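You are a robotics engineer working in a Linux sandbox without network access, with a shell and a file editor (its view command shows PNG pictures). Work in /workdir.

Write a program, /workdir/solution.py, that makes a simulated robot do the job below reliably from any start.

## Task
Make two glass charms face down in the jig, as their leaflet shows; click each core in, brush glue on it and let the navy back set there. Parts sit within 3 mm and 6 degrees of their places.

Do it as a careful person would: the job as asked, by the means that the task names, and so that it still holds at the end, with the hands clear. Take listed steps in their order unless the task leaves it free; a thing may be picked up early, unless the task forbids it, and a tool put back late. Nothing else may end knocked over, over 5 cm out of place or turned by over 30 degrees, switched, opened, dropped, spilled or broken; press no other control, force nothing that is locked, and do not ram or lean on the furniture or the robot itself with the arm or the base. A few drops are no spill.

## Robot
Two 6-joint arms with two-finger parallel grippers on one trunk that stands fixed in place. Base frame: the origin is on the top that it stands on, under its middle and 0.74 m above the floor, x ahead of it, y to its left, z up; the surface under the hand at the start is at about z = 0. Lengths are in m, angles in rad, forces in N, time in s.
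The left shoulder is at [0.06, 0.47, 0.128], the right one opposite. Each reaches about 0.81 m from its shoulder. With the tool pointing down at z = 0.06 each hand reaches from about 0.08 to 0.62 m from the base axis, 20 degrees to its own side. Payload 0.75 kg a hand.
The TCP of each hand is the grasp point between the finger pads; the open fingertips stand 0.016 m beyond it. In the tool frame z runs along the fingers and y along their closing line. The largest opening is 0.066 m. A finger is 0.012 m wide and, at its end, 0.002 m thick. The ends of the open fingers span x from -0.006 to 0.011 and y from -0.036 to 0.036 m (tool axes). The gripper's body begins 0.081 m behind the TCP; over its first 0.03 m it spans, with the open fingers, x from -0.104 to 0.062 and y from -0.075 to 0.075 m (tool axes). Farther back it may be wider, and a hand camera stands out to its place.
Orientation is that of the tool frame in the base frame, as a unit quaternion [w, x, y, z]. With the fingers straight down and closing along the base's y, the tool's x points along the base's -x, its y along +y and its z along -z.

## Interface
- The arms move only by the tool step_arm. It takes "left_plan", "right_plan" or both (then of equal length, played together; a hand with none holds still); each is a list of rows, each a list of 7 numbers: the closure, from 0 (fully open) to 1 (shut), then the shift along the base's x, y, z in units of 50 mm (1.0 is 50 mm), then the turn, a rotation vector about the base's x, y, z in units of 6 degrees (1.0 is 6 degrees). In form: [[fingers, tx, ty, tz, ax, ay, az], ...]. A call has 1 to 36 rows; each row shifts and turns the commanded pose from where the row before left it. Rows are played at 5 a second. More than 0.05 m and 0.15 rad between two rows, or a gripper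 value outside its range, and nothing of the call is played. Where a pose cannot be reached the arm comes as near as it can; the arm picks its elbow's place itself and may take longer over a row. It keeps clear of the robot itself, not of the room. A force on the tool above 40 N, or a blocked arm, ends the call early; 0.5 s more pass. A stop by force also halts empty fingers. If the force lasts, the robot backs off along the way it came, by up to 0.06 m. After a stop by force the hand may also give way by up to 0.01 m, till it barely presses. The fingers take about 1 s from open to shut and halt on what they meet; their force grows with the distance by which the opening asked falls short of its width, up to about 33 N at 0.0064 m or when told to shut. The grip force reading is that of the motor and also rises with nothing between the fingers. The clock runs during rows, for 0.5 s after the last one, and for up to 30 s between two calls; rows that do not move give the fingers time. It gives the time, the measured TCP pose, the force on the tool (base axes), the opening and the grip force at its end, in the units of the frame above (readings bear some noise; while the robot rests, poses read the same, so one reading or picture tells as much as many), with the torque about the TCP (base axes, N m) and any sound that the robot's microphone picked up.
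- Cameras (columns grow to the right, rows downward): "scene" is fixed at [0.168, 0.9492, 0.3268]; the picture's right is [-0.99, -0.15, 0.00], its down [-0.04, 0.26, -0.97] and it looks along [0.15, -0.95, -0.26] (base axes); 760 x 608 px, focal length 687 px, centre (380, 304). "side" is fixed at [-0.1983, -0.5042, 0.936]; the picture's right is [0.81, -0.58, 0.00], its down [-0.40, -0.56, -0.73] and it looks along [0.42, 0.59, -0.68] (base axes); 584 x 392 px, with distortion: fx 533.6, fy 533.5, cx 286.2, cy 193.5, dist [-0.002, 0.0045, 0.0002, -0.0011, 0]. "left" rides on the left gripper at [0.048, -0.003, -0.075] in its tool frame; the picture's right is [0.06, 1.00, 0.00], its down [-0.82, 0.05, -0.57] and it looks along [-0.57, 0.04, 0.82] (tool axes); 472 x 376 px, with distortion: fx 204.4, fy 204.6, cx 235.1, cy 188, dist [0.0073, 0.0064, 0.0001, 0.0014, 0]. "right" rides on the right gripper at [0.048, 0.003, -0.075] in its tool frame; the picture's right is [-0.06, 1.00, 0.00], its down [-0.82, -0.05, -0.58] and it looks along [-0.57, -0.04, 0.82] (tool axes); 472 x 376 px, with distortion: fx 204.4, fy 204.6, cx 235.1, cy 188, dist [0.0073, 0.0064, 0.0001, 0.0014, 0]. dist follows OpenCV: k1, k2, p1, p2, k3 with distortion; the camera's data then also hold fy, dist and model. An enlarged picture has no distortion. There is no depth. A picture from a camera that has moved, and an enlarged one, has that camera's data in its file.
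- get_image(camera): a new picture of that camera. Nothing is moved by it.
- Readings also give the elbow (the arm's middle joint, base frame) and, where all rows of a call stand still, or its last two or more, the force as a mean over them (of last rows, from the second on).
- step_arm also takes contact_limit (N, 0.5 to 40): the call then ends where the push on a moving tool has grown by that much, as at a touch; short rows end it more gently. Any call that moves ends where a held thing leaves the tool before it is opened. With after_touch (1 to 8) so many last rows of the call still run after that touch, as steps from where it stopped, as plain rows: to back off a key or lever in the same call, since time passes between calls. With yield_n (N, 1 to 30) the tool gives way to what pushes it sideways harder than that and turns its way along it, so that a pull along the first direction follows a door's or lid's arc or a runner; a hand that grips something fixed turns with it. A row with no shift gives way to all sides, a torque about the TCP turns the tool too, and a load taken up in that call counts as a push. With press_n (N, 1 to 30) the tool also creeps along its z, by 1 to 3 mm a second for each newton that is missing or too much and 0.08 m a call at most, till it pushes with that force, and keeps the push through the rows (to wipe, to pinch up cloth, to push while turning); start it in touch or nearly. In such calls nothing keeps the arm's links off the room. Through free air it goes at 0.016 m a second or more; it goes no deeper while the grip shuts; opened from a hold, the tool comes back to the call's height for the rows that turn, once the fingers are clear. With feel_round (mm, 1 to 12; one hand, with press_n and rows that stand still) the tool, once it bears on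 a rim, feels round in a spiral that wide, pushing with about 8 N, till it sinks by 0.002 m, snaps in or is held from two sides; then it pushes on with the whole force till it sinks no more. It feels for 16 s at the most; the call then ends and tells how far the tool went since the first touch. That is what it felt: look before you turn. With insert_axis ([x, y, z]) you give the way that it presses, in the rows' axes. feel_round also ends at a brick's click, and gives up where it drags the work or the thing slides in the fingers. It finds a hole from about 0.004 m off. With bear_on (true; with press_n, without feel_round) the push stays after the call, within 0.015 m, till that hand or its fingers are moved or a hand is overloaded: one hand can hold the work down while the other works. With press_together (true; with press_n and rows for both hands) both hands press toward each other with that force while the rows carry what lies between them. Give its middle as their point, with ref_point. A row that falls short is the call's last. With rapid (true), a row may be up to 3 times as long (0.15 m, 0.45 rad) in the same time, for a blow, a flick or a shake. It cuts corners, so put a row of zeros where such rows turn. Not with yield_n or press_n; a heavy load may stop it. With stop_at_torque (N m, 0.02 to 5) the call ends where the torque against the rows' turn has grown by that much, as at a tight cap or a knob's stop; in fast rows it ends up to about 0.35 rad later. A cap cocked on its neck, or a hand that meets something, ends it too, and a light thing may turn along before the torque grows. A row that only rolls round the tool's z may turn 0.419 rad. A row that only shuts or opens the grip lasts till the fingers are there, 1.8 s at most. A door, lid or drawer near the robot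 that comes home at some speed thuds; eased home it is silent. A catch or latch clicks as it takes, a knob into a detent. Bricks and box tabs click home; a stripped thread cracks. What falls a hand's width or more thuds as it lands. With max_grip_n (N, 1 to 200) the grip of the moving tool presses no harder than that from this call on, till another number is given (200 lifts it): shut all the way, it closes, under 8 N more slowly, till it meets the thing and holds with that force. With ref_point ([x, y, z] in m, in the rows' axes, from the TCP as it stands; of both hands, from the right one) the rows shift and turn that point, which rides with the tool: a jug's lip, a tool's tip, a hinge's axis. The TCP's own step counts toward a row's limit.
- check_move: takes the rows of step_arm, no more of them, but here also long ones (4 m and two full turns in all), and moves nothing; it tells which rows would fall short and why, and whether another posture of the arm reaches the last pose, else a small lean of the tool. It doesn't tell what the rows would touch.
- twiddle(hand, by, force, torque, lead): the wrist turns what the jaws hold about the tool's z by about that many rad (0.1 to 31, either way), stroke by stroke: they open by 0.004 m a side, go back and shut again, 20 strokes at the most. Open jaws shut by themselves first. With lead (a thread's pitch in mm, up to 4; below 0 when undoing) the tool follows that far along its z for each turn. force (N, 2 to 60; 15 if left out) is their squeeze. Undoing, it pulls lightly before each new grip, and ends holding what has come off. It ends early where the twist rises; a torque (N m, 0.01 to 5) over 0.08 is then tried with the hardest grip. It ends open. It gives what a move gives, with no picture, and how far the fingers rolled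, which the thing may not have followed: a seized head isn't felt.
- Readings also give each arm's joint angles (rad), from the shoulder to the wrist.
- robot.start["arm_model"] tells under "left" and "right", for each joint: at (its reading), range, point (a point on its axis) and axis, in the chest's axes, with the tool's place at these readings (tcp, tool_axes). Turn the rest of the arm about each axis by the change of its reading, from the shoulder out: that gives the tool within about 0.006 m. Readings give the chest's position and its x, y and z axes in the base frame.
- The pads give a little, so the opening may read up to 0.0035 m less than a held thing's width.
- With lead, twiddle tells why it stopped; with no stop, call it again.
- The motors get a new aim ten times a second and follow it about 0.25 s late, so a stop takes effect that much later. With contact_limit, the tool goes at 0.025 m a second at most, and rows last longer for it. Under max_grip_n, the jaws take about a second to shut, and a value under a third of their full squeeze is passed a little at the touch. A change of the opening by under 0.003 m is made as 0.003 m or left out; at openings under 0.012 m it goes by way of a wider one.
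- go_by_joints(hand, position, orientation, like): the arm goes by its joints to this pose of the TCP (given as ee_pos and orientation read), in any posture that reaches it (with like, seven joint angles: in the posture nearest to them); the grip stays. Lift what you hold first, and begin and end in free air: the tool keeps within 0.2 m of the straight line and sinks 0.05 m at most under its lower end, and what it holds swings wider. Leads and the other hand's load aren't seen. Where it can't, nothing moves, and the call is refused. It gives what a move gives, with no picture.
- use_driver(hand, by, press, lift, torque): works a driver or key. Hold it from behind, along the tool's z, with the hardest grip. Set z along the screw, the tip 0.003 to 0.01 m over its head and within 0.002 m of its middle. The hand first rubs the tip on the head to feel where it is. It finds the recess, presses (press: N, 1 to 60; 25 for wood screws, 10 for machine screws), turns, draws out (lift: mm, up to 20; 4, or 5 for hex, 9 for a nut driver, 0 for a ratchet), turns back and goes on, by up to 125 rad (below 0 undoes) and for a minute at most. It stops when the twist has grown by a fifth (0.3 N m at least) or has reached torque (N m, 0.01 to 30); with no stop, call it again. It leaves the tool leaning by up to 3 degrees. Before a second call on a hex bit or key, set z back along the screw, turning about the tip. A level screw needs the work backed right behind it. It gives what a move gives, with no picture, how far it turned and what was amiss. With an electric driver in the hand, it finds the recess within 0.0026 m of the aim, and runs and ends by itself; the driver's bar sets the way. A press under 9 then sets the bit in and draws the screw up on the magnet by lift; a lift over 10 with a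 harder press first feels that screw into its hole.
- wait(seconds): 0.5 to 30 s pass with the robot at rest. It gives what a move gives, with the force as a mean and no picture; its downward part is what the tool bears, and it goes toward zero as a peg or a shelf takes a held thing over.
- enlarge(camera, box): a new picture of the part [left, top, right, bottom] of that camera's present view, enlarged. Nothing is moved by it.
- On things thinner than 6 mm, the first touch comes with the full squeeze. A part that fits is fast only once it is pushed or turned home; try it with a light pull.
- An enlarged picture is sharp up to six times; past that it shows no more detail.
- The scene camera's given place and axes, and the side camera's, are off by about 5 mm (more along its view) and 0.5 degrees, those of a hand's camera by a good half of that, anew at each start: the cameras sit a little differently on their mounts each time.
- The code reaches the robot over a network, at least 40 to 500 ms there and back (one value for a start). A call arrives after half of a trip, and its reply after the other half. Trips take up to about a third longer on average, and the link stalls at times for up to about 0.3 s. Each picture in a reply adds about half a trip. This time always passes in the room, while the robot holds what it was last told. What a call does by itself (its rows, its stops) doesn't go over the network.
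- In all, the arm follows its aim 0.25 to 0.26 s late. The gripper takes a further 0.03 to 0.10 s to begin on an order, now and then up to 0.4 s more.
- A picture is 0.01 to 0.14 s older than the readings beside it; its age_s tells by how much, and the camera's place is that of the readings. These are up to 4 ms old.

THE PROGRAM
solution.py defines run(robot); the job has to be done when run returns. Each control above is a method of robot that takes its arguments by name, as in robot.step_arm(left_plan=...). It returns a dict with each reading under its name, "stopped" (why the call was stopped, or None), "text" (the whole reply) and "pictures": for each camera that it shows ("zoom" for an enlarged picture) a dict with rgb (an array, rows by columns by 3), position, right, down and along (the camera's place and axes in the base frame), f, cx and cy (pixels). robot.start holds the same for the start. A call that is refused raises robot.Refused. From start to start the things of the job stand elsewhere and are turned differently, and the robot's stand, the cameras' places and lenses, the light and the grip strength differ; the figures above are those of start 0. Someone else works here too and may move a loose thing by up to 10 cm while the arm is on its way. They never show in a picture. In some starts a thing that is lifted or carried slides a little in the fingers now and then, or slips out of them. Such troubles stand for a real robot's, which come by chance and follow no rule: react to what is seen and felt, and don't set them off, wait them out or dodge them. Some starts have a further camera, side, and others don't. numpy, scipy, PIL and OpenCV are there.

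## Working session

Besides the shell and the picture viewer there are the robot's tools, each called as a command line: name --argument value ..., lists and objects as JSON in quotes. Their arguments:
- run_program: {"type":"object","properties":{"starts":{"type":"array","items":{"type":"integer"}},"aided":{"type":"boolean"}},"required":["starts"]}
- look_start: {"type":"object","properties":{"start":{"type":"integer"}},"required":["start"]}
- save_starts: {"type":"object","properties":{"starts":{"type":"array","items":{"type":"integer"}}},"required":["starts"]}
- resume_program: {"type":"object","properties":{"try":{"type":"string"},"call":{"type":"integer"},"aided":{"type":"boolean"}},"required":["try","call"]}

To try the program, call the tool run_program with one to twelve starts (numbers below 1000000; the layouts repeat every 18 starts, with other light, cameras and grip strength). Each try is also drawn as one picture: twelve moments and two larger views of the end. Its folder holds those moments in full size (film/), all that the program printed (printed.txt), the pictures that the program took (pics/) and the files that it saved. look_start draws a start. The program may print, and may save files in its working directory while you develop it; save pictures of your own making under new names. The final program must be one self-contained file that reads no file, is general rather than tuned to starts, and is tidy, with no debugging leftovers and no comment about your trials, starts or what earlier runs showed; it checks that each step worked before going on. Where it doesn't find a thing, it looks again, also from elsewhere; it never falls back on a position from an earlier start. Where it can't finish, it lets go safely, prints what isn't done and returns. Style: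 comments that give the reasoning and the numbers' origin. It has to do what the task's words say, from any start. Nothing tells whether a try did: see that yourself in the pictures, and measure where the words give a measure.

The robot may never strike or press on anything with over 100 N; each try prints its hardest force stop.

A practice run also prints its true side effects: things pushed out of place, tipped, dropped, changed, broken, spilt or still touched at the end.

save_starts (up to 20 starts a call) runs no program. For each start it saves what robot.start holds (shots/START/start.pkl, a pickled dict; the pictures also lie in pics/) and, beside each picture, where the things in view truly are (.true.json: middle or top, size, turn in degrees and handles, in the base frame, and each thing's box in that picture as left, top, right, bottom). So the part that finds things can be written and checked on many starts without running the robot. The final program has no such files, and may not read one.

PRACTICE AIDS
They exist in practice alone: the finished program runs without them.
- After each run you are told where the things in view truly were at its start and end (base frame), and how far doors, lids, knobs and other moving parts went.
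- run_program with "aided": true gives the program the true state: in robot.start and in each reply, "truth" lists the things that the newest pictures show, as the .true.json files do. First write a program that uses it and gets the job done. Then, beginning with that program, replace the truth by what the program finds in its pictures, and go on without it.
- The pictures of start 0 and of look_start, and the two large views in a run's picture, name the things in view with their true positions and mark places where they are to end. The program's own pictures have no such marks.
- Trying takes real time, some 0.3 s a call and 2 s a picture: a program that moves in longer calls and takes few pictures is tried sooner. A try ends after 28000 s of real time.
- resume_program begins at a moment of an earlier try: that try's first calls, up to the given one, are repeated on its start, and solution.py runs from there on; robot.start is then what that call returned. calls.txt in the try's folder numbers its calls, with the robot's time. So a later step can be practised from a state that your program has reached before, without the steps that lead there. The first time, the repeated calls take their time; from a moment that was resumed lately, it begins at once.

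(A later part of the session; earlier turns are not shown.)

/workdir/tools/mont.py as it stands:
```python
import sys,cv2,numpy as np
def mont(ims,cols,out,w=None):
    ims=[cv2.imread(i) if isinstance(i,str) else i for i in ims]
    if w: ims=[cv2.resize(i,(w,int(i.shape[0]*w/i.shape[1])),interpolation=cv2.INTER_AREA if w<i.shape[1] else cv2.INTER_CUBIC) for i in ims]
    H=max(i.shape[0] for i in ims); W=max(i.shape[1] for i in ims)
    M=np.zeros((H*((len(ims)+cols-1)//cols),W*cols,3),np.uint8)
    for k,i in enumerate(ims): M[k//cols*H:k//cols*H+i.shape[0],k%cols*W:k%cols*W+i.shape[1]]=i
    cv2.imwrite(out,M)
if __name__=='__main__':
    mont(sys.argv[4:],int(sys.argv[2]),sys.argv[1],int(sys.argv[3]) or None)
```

run_program --starts '[92,93,94,95,96,97,98,99,112,113,114,115]'

```text
start 92: the program ran to its end; ended at 1314 s after 430 calls; force stops 0; side effects: none; picture: runs/104_start92/film.png
truly, at the start (base frame, m): brass bezel middle [0.177, 0.315, 0.006], turned 99.0 degrees; glass cabochon middle [0.215, 0.418, 0.018], turned -83.0 degrees; picture disc middle [0.304, 0.359, 0.019], turned -83.0 degrees; navy card back middle [0.375, 0.368, 0.019], turned -83.0 degrees; brass bezel middle [0.2, 0.001, 0.004], turned 162.0 degrees; glass cabochon middle [0.304, -0.028, 0.018], turned -93.0 degrees; picture disc middle [0.387, 0.038, 0.019], turned -93.0 degrees; navy card back middle [0.459, 0.035, 0.019], turned -93.0 degrees; inked core middle [0.295, 0.428, 0.02], turned -83.0 degrees; inked core middle [0.384, -0.032, 0.02], turned -93.0 degrees; album page middle [0.425, -0.501, 0.017], turned -90.0 degrees; album page middle [0.425, -0.413, 0.017], turned -90.0 degrees; nut board middle [0.295, -0.475, 0.004], turned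 -90.0 degrees; album front cover middle [0.425, -0.325, 0.018], turned -90.0 degrees; page board middle [0.425, -0.325, 0.008], turned -90.0 degrees; album back cover middle [0.285, -0.325, 0.012], turned -90.0 degrees
truly, at the end (base frame, m): brass bezel middle [0.344, 0.251, 0.024], turned -87.0 degrees; glass cabochon middle [0.335, 0.251, 0.02], turned -89.0 degrees; picture disc middle [0.335, 0.251, 0.024], turned -90.0 degrees; navy card back middle [0.335, 0.251, 0.028], turned -90.0 degrees; brass bezel middle [0.343, 0.171, 0.024], turned -87.0 degrees; glass cabochon middle [0.334, 0.17, 0.02], turned -90.0 degrees; picture disc middle [0.334, 0.17, 0.024], turned -90.0 degrees; navy card back middle [0.335, 0.17, 0.028], turned -89.0 degrees; inked core middle [0.335, 0.251, 0.026], turned -89.0 degrees; inked core middle [0.334, 0.17, 0.026], turned -89.0 degrees; album page middle [0.425, -0.501, 0.017], turned -90.0 degrees; album page middle [0.425, -0.413, 0.017], turned -90.0 degrees; nut board middle [0.295, -0.475, 0.004], turned -90.0 degrees; album front cover middle [0.425, -0.325, 0.018], turned -90.0 degrees; page board middle [0.425, -0.325, 0.008], turned -90.0 degrees; left layer board middle [0.294, 0.393, 0.009], turned -83.0 degrees
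Trouble: the right back isn't where it was.
Done: both charms are made.

start 93: the program ran to its end; ended at 1152 s after 416 calls; force stops 0; side effects: none; picture: runs/104_start93/film.png
truly, at the start (base frame, m): brass bezel middle [0.108, 0.164, 0.004], turned -178.0 degrees; glass cabochon middle [0.207, 0.392, 0.018], turned -69.0 degrees; picture disc middle [0.307, 0.355, 0.019], turned -69.0 degrees; navy card back middle [0.374, 0.381, 0.019], turned -69.0 degrees; brass bezel middle [0.411, 0.147, 0.004], turned -1.0 degrees; glass cabochon middle [0.235, -0.088, 0.018], turned -74.0 degrees; picture disc middle [0.293, 0.002, 0.019], turned -74.0 degrees; navy card back middle [0.362, 0.021, 0.019], turned -74.0 degrees; inked core middle [0.281, 0.421, 0.02], turned -69.0 degrees; inked core middle [0.312, -0.066, 0.02], turned -74.0 degrees; album page middle [0.375, -0.463, 0.017], turned -90.0 degrees; album page middle [0.375, -0.551, 0.017], turned -90.0 degrees; album front cover middle [0.375, -0.375, 0.018], turned -90.0 degrees; album leaflet middle [0.559, -0.375, 0.133], turned -90.0 degrees; page board middle [0.375, -0.375, 0.008], turned -90.0 degrees; sample charm middle [0.35, 0.447, 0.014], turned -69.0 degrees
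truly, at the end (base frame, m): brass bezel middle [0.294, 0.2, 0.024], turned -91.0 degrees; glass cabochon middle [0.284, 0.201, 0.02], turned -89.0 degrees; picture disc middle [0.285, 0.201, 0.024], turned -90.0 degrees; navy card back middle [0.285, 0.201, 0.028], turned -90.0 degrees; brass bezel middle [0.294, 0.121, 0.024], turned -90.0 degrees; glass cabochon middle [0.285, 0.121, 0.02], turned -90.0 degrees; picture disc middle [0.285, 0.121, 0.024], turned -90.0 degrees; navy card back middle [0.285, 0.121, 0.028], turned -89.0 degrees; inked core middle [0.284, 0.2, 0.026], turned -90.0 degrees; inked core middle [0.285, 0.121, 0.026], turned -90.0 degrees; album page middle [0.375, -0.463, 0.017], turned -90.0 degrees; album page middle [0.375, -0.551, 0.017], turned -90.0 degrees; album front cover middle [0.375, -0.375, 0.018], turned -90.0 degrees; album leaflet middle [0.559, -0.375, 0.133], turned -90.0 degrees; page board middle [0.375, -0.375, 0.008], turned -90.0 degrees; nut board middle [0.245, -0.525, 0.004], turned -90.0 degrees
Done: both charms are made.

start 94: the program ran to its end; ended at 1343 s after 460 calls; force stops 0; side effects: none; picture: runs/104_start94/film.png
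truly, at the start (base frame, m): brass bezel middle [0.219, 0.258, 0.006], turned 138.0 degrees; glass cabochon middle [0.237, 0.388, 0.018], turned -72.0 degrees; picture disc middle [0.335, 0.345, 0.019], turned -72.0 degrees; navy card back middle [0.403, 0.367, 0.019], turned -72.0 degrees; brass bezel middle [0.441, 0.119, 0.004], turned -45.0 degrees; glass cabochon middle [0.311, -0.063, 0.018], turned -89.0 degrees; picture disc middle [0.39, 0.009, 0.019], turned -89.0 degrees; navy card back middle [0.462, 0.01, 0.019], turned -89.0 degrees; inked core middle [0.314, 0.412, 0.02], turned -72.0 degrees; inked core middle [0.391, -0.061, 0.02], turned -89.0 degrees; album page middle [0.425, -0.463, 0.017], turned -90.0 degrees; album page middle [0.425, -0.551, 0.017], turned -90.0 degrees; album front cover middle [0.425, -0.375, 0.018], turned -90.0 degrees; page board middle [0.425, -0.375, 0.008], turned -90.0 degrees; nut board middle [0.295, -0.525, 0.004], turned -90.0 degrees; album back cover middle [0.285, -0.375, 0.012], turned -90.0 degrees
truly, at the end (base frame, m): brass bezel middle [0.344, 0.2, 0.024], turned -90.0 degrees; glass cabochon middle [0.334, 0.2, 0.02], turned -90.0 degrees; picture disc middle [0.334, 0.2, 0.024], turned -91.0 degrees; navy card back middle [0.334, 0.199, 0.028], turned -90.0 degrees; brass bezel middle [0.344, 0.12, 0.024], turned -90.0 degrees; glass cabochon middle [0.335, 0.121, 0.02], turned -90.0 degrees; picture disc middle [0.335, 0.121, 0.024], turned -88.0 degrees; navy card back middle [0.334, 0.12, 0.028], turned -90.0 degrees; inked core middle [0.334, 0.2, 0.026], turned -90.0 degrees; inked core middle [0.334, 0.12, 0.026], turned -90.0 degrees; album page middle [0.425, -0.463, 0.017], turned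 -90.0 degrees; album page middle [0.425, -0.551, 0.017], turned -90.0 degrees; album front cover middle [0.425, -0.375, 0.018], turned -90.0 degrees; page board middle [0.425, -0.375, 0.008], turned -90.0 degrees; nut board middle [0.295, -0.525, 0.004], turned -90.0 degrees; album back cover middle [0.285, -0.375, 0.012], turned -90.0 degrees
Trouble: the held thing has left the fingers.
Trouble: the left picture didn't lie right.
Trouble: the held thing has left the fingers.
Trouble: the right picture didn't lie right.
Done: both charms are made.

start 95: the program ran to its end; ended at 1331 s after 445 calls; force stops 0; side effects: none; picture: runs/104_start95/film.png
truly, at the start (base frame, m): brass bezel middle [0.169, 0.304, 0.008], turned 74.0 degrees; glass cabochon middle [0.226, 0.405, 0.018], turned -103.0 degrees; picture disc middle [0.288, 0.319, 0.019], turned -103.0 degrees; navy card back middle [0.358, 0.302, 0.019], turned -103.0 degrees; brass bezel middle [0.387, 0.141, 0.004], turned -44.0 degrees; glass cabochon middle [0.229, -0.065, 0.018], turned -96.0 degrees; picture disc middle [0.316, -0.003, 0.019], turned -96.0 degrees; navy card back middle [0.387, -0.011, 0.019], turned -96.0 degrees; inked core middle [0.304, 0.387, 0.02], turned -103.0 degrees; inked core middle [0.309, -0.073, 0.02], turned -96.0 degrees; album page middle [0.375, -0.463, 0.017], turned -90.0 degrees; album page middle [0.375, -0.551, 0.017], turned -90.0 degrees; album front cover middle [0.375, -0.375, 0.018], turned -90.0 degrees; album leaflet middle [0.559, -0.375, 0.133], turned -90.0 degrees; page board middle [0.375, -0.375, 0.008], turned -90.0 degrees; nut board middle [0.245, -0.525, 0.004], turned -90.0 degrees
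truly, at the end (base frame, m): brass bezel middle [0.294, 0.201, 0.024], turned -90.0 degrees; glass cabochon middle [0.285, 0.201, 0.02], turned -89.0 degrees; picture disc middle [0.285, 0.201, 0.024], turned -89.0 degrees; navy card back middle [0.284, 0.201, 0.028], turned -90.0 degrees; brass bezel middle [0.294, 0.12, 0.024], turned -89.0 degrees; glass cabochon middle [0.284, 0.12, 0.02], turned -90.0 degrees; picture disc middle [0.284, 0.121, 0.024], turned -90.0 degrees; navy card back middle [0.284, 0.12, 0.028], turned -89.0 degrees; inked core middle [0.285, 0.201, 0.026], turned -90.0 degrees; inked core middle [0.284, 0.12, 0.026], turned -89.0 degrees; album page middle [0.375, -0.463, 0.017], turned -90.0 degrees; album page middle [0.375, -0.551, 0.017], turned -90.0 degrees; album front cover middle [0.375, -0.375, 0.018], turned -90.0 degrees; album leaflet middle [0.559, -0.375, 0.133], turned -90.0 degrees; page board middle [0.375, -0.375, 0.008], turned -90.0 degrees; nut board middle [0.245, -0.525, 0.004], turned -90.0 degrees
Trouble: the hand rests on something.
Done: both charms are made.

start 96: the program ran to its end; ended at 1675 s after 636 calls; force stops 0; side effects: none; picture: runs/104_start96/film.png
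truly, at the start (base frame, m): brass bezel middle [0.405, 0.185, 0.004], turned -65.0 degrees; glass cabochon middle [0.187, 0.374, 0.018], turned -88.0 degrees; picture disc middle [0.269, 0.307, 0.019], turned -88.0 degrees; navy card back middle [0.341, 0.309, 0.019], turned -88.0 degrees; brass bezel middle [0.379, -0.065, 0.008], turned -175.0 degrees; glass cabochon middle [0.18, -0.086, 0.018], turned -80.0 degrees; picture disc middle [0.247, -0.004, 0.019], turned -80.0 degrees; navy card back middle [0.318, 0.009, 0.019], turned -80.0 degrees; inked core middle [0.267, 0.377, 0.02], turned -88.0 degrees; inked core middle [0.259, -0.073, 0.02], turned -80.0 degrees; album page middle [0.375, -0.463, 0.017], turned -90.0 degrees; album page middle [0.375, -0.551, 0.017], turned -90.0 degrees; album front cover middle [0.375, -0.375, 0.018], turned -90.0 degrees; album leaflet middle [0.559, -0.375, 0.133], turned -90.0 degrees; page board middle [0.375, -0.375, 0.008], turned -90.0 degrees; nut board middle [0.245, -0.525, 0.004], turned -90.0 degrees
truly, at the end (base frame, m): brass bezel middle [0.293, 0.2, 0.024], turned -90.0 degrees; glass cabochon middle [0.284, 0.2, 0.02], turned -89.0 degrees; picture disc middle [0.284, 0.2, 0.024], turned -90.0 degrees; navy card back middle [0.285, 0.2, 0.028], turned -100.0 degrees; brass bezel middle [0.294, 0.121, 0.024], turned -92.0 degrees; glass cabochon middle [0.285, 0.121, 0.02], turned -91.0 degrees; picture disc middle [0.285, 0.121, 0.024], turned -88.0 degrees; navy card back middle [0.286, 0.121, 0.028], turned -89.0 degrees; inked core middle [0.284, 0.2, 0.026], turned -89.0 degrees; inked core middle [0.285, 0.121, 0.026], turned -88.0 degrees; album page middle [0.375, -0.463, 0.017],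 turned -90.0 degrees; album page middle [0.375, -0.551, 0.017], turned -90.0 degrees; album front cover middle [0.375, -0.375, 0.018], turned -90.0 degrees; album leaflet middle [0.559, -0.375, 0.133], turned -90.0 degrees; page board middle [0.375, -0.375, 0.008], turned -90.0 degrees; left layer board middle [0.263, 0.342, 0.009], turned -88.0 degrees
Trouble: the held thing has left the fingers.
Trouble: the right bezel isn't down between the pins.
Trouble: the held thing has left the fingers.
Trouble: the right bezel isn't down between the pins.
Trouble: the held thing has left the fingers.
Trouble: the right core isn't in the bezel.
Trouble: the right core didn't lie right.
Trouble: the held thing has left the fingers.
Trouble: the left back isn't in the bezel.
Trouble: the left bezel lay askew.
Not done: the left back has stuck 0.6 mm and 10 degrees off its place.

start 97: the program ran to its end; ended at 1870 s after 688 calls; force stops 0; side effects: none; picture: runs/104_start97/film.png
truly, at the start (base frame, m): brass bezel middle [0.403, 0.253, 0.004], turned -39.0 degrees; glass cabochon middle [0.202, 0.436, 0.018], turned -87.0 degrees; picture disc middle [0.285, 0.37, 0.019], turned -87.0 degrees; navy card back middle [0.357, 0.373, 0.019], turned -87.0 degrees; brass bezel middle [0.284, -0.033, 0.012], turned 48.0 degrees; glass cabochon middle [0.194, -0.042, 0.018], turned -109.0 degrees; picture disc middle [0.292, -0.002, 0.019], turned -109.0 degrees; navy card back middle [0.361, -0.026, 0.019], turned -109.0 degrees; inked core middle [0.282, 0.44, 0.02], turned -87.0 degrees; inked core middle [0.27, -0.068, 0.02], turned -109.0 degrees; album page middle [0.375, -0.463, 0.017], turned -90.0 degrees; album page middle [0.375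, -0.551, 0.017], turned -90.0 degrees; album front cover middle [0.375, -0.375, 0.018], turned -90.0 degrees; album leaflet middle [0.559, -0.375, 0.133], turned -90.0 degrees; page board middle [0.375, -0.375, 0.008], turned -90.0 degrees; nut board middle [0.245, -0.525, 0.004], turned -90.0 degrees
truly, at the end (base frame, m): brass bezel middle [0.288, 0.203, 0.024], turned -106.0 degrees; glass cabochon middle [0.279, 0.205, 0.022], turned -107.0 degrees; picture disc middle [0.28, 0.205, 0.026], turned -106.0 degrees; navy card back middle [0.357, 0.373, 0.019], turned 41.0 degrees; brass bezel middle [0.295, 0.121, 0.024], turned -88.0 degrees; glass cabochon middle [0.285, 0.121, 0.02], turned -89.0 degrees; picture disc middle [0.285, 0.12, 0.024], turned -89.0 degrees; navy card back middle [0.358, -0.021, 0.019], turned -108.0 degrees; inked core middle [0.28, 0.205, 0.028], turned -108.0 degrees; inked core middle [0.285, 0.121, 0.026], turned -89.0 degrees; album page middle [0.375, -0.463, 0.017], turned -90.0 degrees; brush glue middle [0.31, -0.054, 0.041], turned -150.0 degrees; album page middle [0.375, -0.551, 0.017], turned -90.0 degrees; album front cover middle [0.375, -0.375, 0.018], turned -90.0 degrees; album leaflet middle [0.559, -0.375, 0.133], turned -90.0 degrees; page board middle [0.375, -0.375, 0.008], turned -90.0 degrees
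Trouble: the held thing has left the fingers.
Trouble: the held thing has left the fingers.
Trouble: the held thing has left the fingers.
Trouble: the left back isn't in the bezel.
Trouble: the fingers didn't close on the back.
Trouble: the held thing has left the fingers.
Trouble: the glue on the left core has stood too long.
Trouble: a place is out of reach.
Trouble: a place is out of reach.
Trouble: a place is out of reach.
Trouble: a place is out of reach.
Trouble: a place is out of reach.
Trouble: a place is out of reach.
Trouble: a place is out of reach.
Trouble: a place is out of reach.
Trouble: a place is out of reach.
Not done, because a place is out of reach: gluing the left back on, gluing the right back on, letting the glue set.
Trouble: a place is out of reach.
Trouble: a place is out of reach.
Trouble: a place is out of reach.
Trouble: a place is out of reach.
Trouble: a place is out of reach.
Trouble: a place is out of reach.
Trouble: a place is out of reach.
Trouble: a place is out of reach.
Trouble: a place is out of reach.
What is held can't be put back: a place is out of reach.

start 98: the program ran to its end; ended at 1211 s after 413 calls; force stops 0; side effects: none; picture: runs/104_start98/film.png
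truly, at the start (base frame, m): brass bezel middle [0.463, 0.216, 0.004], turned -27.0 degrees; glass cabochon middle [0.276, 0.457, 0.018], turned -111.0 degrees; picture disc middle [0.326, 0.363, 0.019], turned -111.0 degrees; navy card back middle [0.393, 0.337, 0.019], turned -111.0 degrees; brass bezel middle [0.267, 0.132, 0.004], turned -153.0 degrees; glass cabochon middle [0.228, -0.057, 0.018], turned -95.0 degrees; picture disc middle [0.314, 0.006, 0.019], turned -95.0 degrees; navy card back middle [0.386, 0.0, 0.019], turned -95.0 degrees; inked core middle [0.351, 0.428, 0.02], turned -111.0 degrees; inked core middle [0.308, -0.064, 0.02], turned -95.0 degrees; album page middle [0.425, -0.463, 0.017], turned -90.0 degrees; album page middle [0.425, -0.551, 0.017], turned -90.0 degrees; album front cover middle [0.425, -0.375, 0.018], turned -90.0 degrees; page board middle [0.425, -0.375, 0.008], turned -90.0 degrees; nut board middle [0.295, -0.525, 0.004], turned -90.0 degrees; album back cover middle [0.285, -0.375, 0.012], turned -90.0 degrees
truly, at the end (base frame, m): brass bezel middle [0.343, 0.2, 0.024], turned -90.0 degrees; glass cabochon middle [0.334, 0.2, 0.02], turned -88.0 degrees; picture disc middle [0.334, 0.2, 0.024], turned -89.0 degrees; navy card back middle [0.333, 0.2, 0.028], turned -90.0 degrees; brass bezel middle [0.344, 0.12, 0.024], turned -93.0 degrees; glass cabochon middle [0.335, 0.12, 0.02], turned -90.0 degrees; picture disc middle [0.335, 0.12, 0.024], turned -90.0 degrees; navy card back middle [0.335, 0.12, 0.028], turned -89.0 degrees; inked core middle [0.334, 0.2, 0.026], turned -89.0 degrees; inked core middle [0.335, 0.12, 0.026], turned -90.0 degrees; album page middle [0.425, -0.463, 0.017], turned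 -90.0 degrees; album page middle [0.425, -0.551, 0.017], turned -90.0 degrees; album front cover middle [0.425, -0.375, 0.018], turned -90.0 degrees; page board middle [0.425, -0.375, 0.008], turned -90.0 degrees; nut board middle [0.295, -0.525, 0.004], turned -90.0 degrees; album back cover middle [0.285, -0.375, 0.012], turned -90.0 degrees
Done: both charms are made.

start 99: the program ran to its end; ended at 1212 s after 424 calls; force stops 0; side effects: none; picture: runs/104_start99/film.png
truly, at the start (base frame, m): brass bezel middle [0.415, 0.097, 0.004], turned 91.0 degrees; glass cabochon middle [0.17, 0.351, 0.018], turned -77.0 degrees; picture disc middle [0.264, 0.3, 0.019], turned -77.0 degrees; navy card back middle [0.334, 0.316, 0.019], turned -77.0 degrees; brass bezel middle [0.2, 0.191, 0.004], turned 62.0 degrees; glass cabochon middle [0.235, -0.08, 0.018], turned -83.0 degrees; picture disc middle [0.306, -0.001, 0.019], turned -83.0 degrees; navy card back middle [0.378, 0.008, 0.019], turned -83.0 degrees; inked core middle [0.248, 0.369, 0.02], turned -77.0 degrees; inked core middle [0.315, -0.071, 0.02], turned -83.0 degrees; album page middle [0.375, -0.463, 0.017], turned -90.0 degrees; album page middle [0.375, -0.551, 0.017], turned -90.0 degrees; album front cover middle [0.375, -0.375, 0.018], turned -90.0 degrees; album leaflet middle [0.559, -0.375, 0.133], turned -90.0 degrees; page board middle [0.375, -0.375, 0.008], turned -90.0 degrees; sample charm middle [0.32, 0.385, 0.014], turned -77.0 degrees
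truly, at the end (base frame, m): brass bezel middle [0.294, 0.121, 0.024], turned -88.0 degrees; glass cabochon middle [0.284, 0.201, 0.02], turned -90.0 degrees; picture disc middle [0.285, 0.201, 0.024], turned -90.0 degrees; navy card back middle [0.284, 0.2, 0.028], turned -90.0 degrees; brass bezel middle [0.294, 0.201, 0.024], turned -89.0 degrees; glass cabochon middle [0.284, 0.121, 0.02], turned -89.0 degrees; picture disc middle [0.285, 0.121, 0.024], turned -90.0 degrees; navy card back middle [0.285, 0.121, 0.028], turned -90.0 degrees; inked core middle [0.284, 0.2, 0.026], turned -90.0 degrees; inked core middle [0.285, 0.121, 0.026], turned -89.0 degrees; album page middle [0.375, -0.463, 0.017], turned -90.0 degrees; album page middle [0.375, -0.551, 0.017], turned -90.0 degrees; album front cover middle [0.375, -0.375, 0.018], turned -90.0 degrees; album leaflet middle [0.559, -0.375, 0.133], turned -90.0 degrees; page board middle [0.375, -0.375, 0.008], turned -90.0 degrees; left layer board middle [0.251, 0.333, 0.009], turned -77.0 degrees
Done: both charms are made.

start 112: the program ran to its end; ended at 1371 s after 468 calls; force stops 0; side effects: none; picture: runs/104_start112/film.png
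truly, at the start (base frame, m): brass bezel middle [0.219, 0.258, 0.006], turned 138.0 degrees; glass cabochon middle [0.237, 0.388, 0.018], turned -72.0 degrees; picture disc middle [0.335, 0.345, 0.019], turned -72.0 degrees; navy card back middle [0.403, 0.367, 0.019], turned -72.0 degrees; brass bezel middle [0.441, 0.119, 0.004], turned -45.0 degrees; glass cabochon middle [0.311, -0.063, 0.018], turned -89.0 degrees; picture disc middle [0.39, 0.009, 0.019], turned -89.0 degrees; navy card back middle [0.462, 0.01, 0.019], turned -89.0 degrees; inked core middle [0.314, 0.412, 0.02], turned -72.0 degrees; inked core middle [0.391, -0.061, 0.02], turned -89.0 degrees; album page middle [0.425, -0.463, 0.017], turned -90.0 degrees; album page middle [0.425, -0.551, 0.017], turned -90.0 degrees; album front cover middle [0.425, -0.375, 0.018], turned -90.0 degrees; page board middle [0.425, -0.375, 0.008], turned -90.0 degrees; nut board middle [0.295, -0.525, 0.004], turned -90.0 degrees; album back cover middle [0.285, -0.375, 0.012], turned -90.0 degrees
truly, at the end (base frame, m): brass bezel middle [0.344, 0.2, 0.024], turned -88.0 degrees; glass cabochon middle [0.334, 0.2, 0.02], turned -90.0 degrees; picture disc middle [0.334, 0.2, 0.024], turned -90.0 degrees; navy card back middle [0.334, 0.2, 0.028], turned -90.0 degrees; brass bezel middle [0.344, 0.121, 0.024], turned -89.0 degrees; glass cabochon middle [0.335, 0.12, 0.02], turned -90.0 degrees; picture disc middle [0.335, 0.121, 0.024], turned -91.0 degrees; navy card back middle [0.335, 0.121, 0.028], turned -90.0 degrees; inked core middle [0.334, 0.2, 0.026], turned -90.0 degrees; inked core middle [0.335, 0.12, 0.026], turned -90.0 degrees; album page middle [0.425, -0.463, 0.017], turned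 -90.0 degrees; album page middle [0.425, -0.551, 0.017], turned -90.0 degrees; album front cover middle [0.425, -0.375, 0.018], turned -90.0 degrees; page board middle [0.425, -0.375, 0.008], turned -90.0 degrees; nut board middle [0.295, -0.525, 0.004], turned -90.0 degrees; album back cover middle [0.285, -0.375, 0.012], turned -90.0 degrees
Trouble: the right bezel lies askew.
Trouble: the right back isn't where it was.
Done: both charms are made.

start 113: the program ran to its end; ended at 1407 s after 509 calls; force stops 0; side effects: none; picture: runs/104_start113/film.png
truly, at the start (base frame, m): brass bezel middle [0.169, 0.304, 0.008], turned 74.0 degrees; glass cabochon middle [0.226, 0.405, 0.018], turned -103.0 degrees; picture disc middle [0.288, 0.319, 0.019], turned -103.0 degrees; navy card back middle [0.358, 0.302, 0.019], turned -103.0 degrees; brass bezel middle [0.387, 0.141, 0.004], turned -44.0 degrees; glass cabochon middle [0.229, -0.065, 0.018], turned -96.0 degrees; picture disc middle [0.316, -0.003, 0.019], turned -96.0 degrees; navy card back middle [0.387, -0.011, 0.019], turned -96.0 degrees; inked core middle [0.304, 0.387, 0.02], turned -103.0 degrees; inked core middle [0.309, -0.073, 0.02], turned -96.0 degrees; album page middle [0.375, -0.463, 0.017], turned -90.0 degrees; album page middle [0.375, -0.551, 0.017], turned -90.0 degrees; album front cover middle [0.375, -0.375, 0.018], turned -90.0 degrees; album leaflet middle [0.559, -0.375, 0.133], turned -90.0 degrees; page board middle [0.375, -0.375, 0.008], turned -90.0 degrees; nut board middle [0.245, -0.525, 0.004], turned -90.0 degrees
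truly, at the end (base frame, m): brass bezel middle [0.295, 0.202, 0.024], turned -87.0 degrees; glass cabochon middle [0.285, 0.201, 0.02], turned 176.0 degrees; picture disc middle [0.285, 0.201, 0.024], turned -89.0 degrees; navy card back middle [0.285, 0.201, 0.028], turned -89.0 degrees; brass bezel middle [0.294, 0.122, 0.024], turned -87.0 degrees; glass cabochon middle [0.285, 0.121, 0.02], turned -89.0 degrees; picture disc middle [0.285, 0.121, 0.024], turned -89.0 degrees; navy card back middle [0.285, 0.121, 0.028], turned -89.0 degrees; inked core middle [0.285, 0.201, 0.026], turned -90.0 degrees; inked core middle [0.285, 0.121, 0.026], turned -90.0 degrees; album page middle [0.375, -0.463, 0.017], turned -90.0 degrees; album page middle [0.375, -0.551, 0.017], turned -90.0 degrees; album front cover middle [0.375, -0.375, 0.018], turned -90.0 degrees; album leaflet middle [0.559, -0.375, 0.133], turned -90.0 degrees; page board middle [0.375, -0.375, 0.008], turned -90.0 degrees; nut board middle [0.245, -0.525, 0.004], turned -90.0 degrees
Trouble: the held thing has left the fingers.
Trouble: the left glass isn't in the bezel.
Trouble: the held thing has left the fingers.
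Trouble: the left glass didn't lie right.
Trouble: the brush's holder isn't where it was.
Done: both charms are made.

start 114: the program ran to its end; ended at 1197 s after 430 calls; force stops 0; side effects: none; picture: runs/104_start114/film.png
truly, at the start (base frame, m): brass bezel middle [0.405, 0.185, 0.004], turned -65.0 degrees; glass cabochon middle [0.187, 0.374, 0.018], turned -88.0 degrees; picture disc middle [0.269, 0.307, 0.019], turned -88.0 degrees; navy card back middle [0.341, 0.309, 0.019], turned -88.0 degrees; brass bezel middle [0.379, -0.065, 0.008], turned -175.0 degrees; glass cabochon middle [0.18, -0.086, 0.018], turned -80.0 degrees; picture disc middle [0.247, -0.004, 0.019], turned -80.0 degrees; navy card back middle [0.318, 0.009, 0.019], turned -80.0 degrees; inked core middle [0.267, 0.377, 0.02], turned -88.0 degrees; inked core middle [0.259, -0.073, 0.02], turned -80.0 degrees; album page middle [0.375, -0.463, 0.017], turned -90.0 degrees; album page middle [0.375, -0.551, 0.017], turned -90.0 degrees; album front cover middle [0.375, -0.375, 0.018], turned -90.0 degrees; album leaflet middle [0.559, -0.375, 0.133], turned -90.0 degrees; page board middle [0.375, -0.375, 0.008], turned -90.0 degrees; nut board middle [0.245, -0.525, 0.004], turned -90.0 degrees
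truly, at the end (base frame, m): brass bezel middle [0.294, 0.2, 0.024], turned -90.0 degrees; glass cabochon middle [0.285, 0.201, 0.02], turned -90.0 degrees; picture disc middle [0.284, 0.2, 0.024], turned -89.0 degrees; navy card back middle [0.284, 0.201, 0.028], turned -90.0 degrees; brass bezel middle [0.294, 0.121, 0.024], turned -93.0 degrees; glass cabochon middle [0.285, 0.122, 0.02], turned -93.0 degrees; picture disc middle [0.285, 0.121, 0.024], turned -89.0 degrees; navy card back middle [0.285, 0.122, 0.028], turned -89.0 degrees; inked core middle [0.285, 0.201, 0.026], turned -90.0 degrees; inked core middle [0.285, 0.121, 0.026], turned -90.0 degrees; album page middle [0.375, -0.463, 0.017], turned -90.0 degrees; album page middle [0.375, -0.551, 0.017], turned -90.0 degrees; album front cover middle [0.375, -0.375, 0.018], turned -90.0 degrees; album leaflet middle [0.559, -0.375, 0.133], turned -90.0 degrees; page board middle [0.375, -0.375, 0.008], turned -90.0 degrees; left layer board middle [0.263, 0.342, 0.009], turned -88.0 degrees
Done: both charms are made.

start 115: the program ran to its end; ended at 1300 s after 500 calls; force stops 0; side effects: none; picture: runs/104_start115/film.png
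truly, at the start (base frame, m): brass bezel middle [0.403, 0.253, 0.004], turned -39.0 degrees; glass cabochon middle [0.202, 0.436, 0.018], turned -87.0 degrees; picture disc middle [0.285, 0.37, 0.019], turned -87.0 degrees; navy card back middle [0.357, 0.374, 0.019], turned -87.0 degrees; brass bezel middle [0.285, -0.032, 0.012], turned 48.0 degrees; glass cabochon middle [0.194, -0.042, 0.018], turned -109.0 degrees; picture disc middle [0.292, -0.002, 0.019], turned -109.0 degrees; navy card back middle [0.361, -0.025, 0.019], turned -109.0 degrees; inked core middle [0.281, 0.44, 0.02], turned -87.0 degrees; inked core middle [0.27, -0.068, 0.02], turned -109.0 degrees; brush glue middle [0.331, -0.089, 0.068], turned -109.0 degrees; right layer board middle [0.276, -0.034, 0.022], turned -109.0 degrees; spine strap middle [0.235, -0.199, 0.021], turned -90.0 degrees; album page middle [0.375, -0.199, 0.017], turned -90.0 degrees; trim board middle [0.235, -0.225, 0.008], turned -90.0 degrees; flower medallion middle [0.235, -0.249, 0.02], turned -90.0 degrees
truly, at the end (base frame, m): brass bezel middle [0.294, 0.201, 0.024], turned -89.0 degrees; glass cabochon middle [0.284, 0.201, 0.02], turned -90.0 degrees; picture disc middle [0.284, 0.201, 0.024], turned -90.0 degrees; navy card back middle [0.284, 0.2, 0.028], turned -90.0 degrees; brass bezel middle [0.294, 0.12, 0.024], turned -93.0 degrees; glass cabochon middle [0.284, 0.121, 0.02], turned -90.0 degrees; picture disc middle [0.284, 0.121, 0.024], turned -89.0 degrees; navy card back middle [0.284, 0.12, 0.028], turned -90.0 degrees; inked core middle [0.284, 0.2, 0.026], turned -90.0 degrees; inked core middle [0.284, 0.121, 0.026], turned -90.0 degrees; album front cover middle [0.375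, -0.375, 0.018], turned -90.0 degrees; album page middle [0.375, -0.463, 0.017], turned -90.0 degrees; page board middle [0.375, -0.375, 0.008], turned -90.0 degrees; album page middle [0.375, -0.287, 0.017], turned -90.0 degrees; album back cover middle [0.235, -0.375, 0.012], turned -90.0 degrees; album leaflet middle [0.559, -0.375, 0.133], turned -90.0 degrees
Trouble: the held thing has left the fingers.
Trouble: the right bezel isn't down between the pins.
Trouble: the held thing has left the fingers.
Done: both charms are made.
```

```bash
cd /workdir; cp solution.py solution_104.py.bak; cp -r src src_bak9; for s in 96 97; do echo == $s; ls runs/104_start$s/pics/*.png | xargs -n1 basename | sed 's/_zoom.png//;s/_left.png/L/' | tail -62 | tr '\n' ' '; echo; done
P=runs/104_start96/pics; python tools/mont.py view/a.png 6 290 $(ls $P/*zoom.png | tail -30 | head -24);  P=runs/104_start97/pics; python tools/mont.py view/b.png 6 290 $(ls $P/*zoom.png | tail -36)
```

```text
== 96
206 207 216 220 232 247 251 263 274 278 288 300 304 316 325 329 339 350 364 377 379 381 383L 385L 387L 389L 392L 394L 396 398 400 417 419 423 434 437 445 462 477 486 509 513 519 524 538 540 542 546 558 562 570 583 595 600 611 636 641 647 651 668 682 694 
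== 97
301 310 314 324 334 348 358 367 379 389 411 416 423 428 440 442 444 448 457 460 462L 464L 466L 468L 470L 472L 474 476 478 480 538L 540L 542L 544L 546L 548L 555 572 588 590 592L 594L 596L 598L 600L 602L 605 607 609 611 646L 648L 650L 652L 654L 656L 662 680 701 710 746 750 
```

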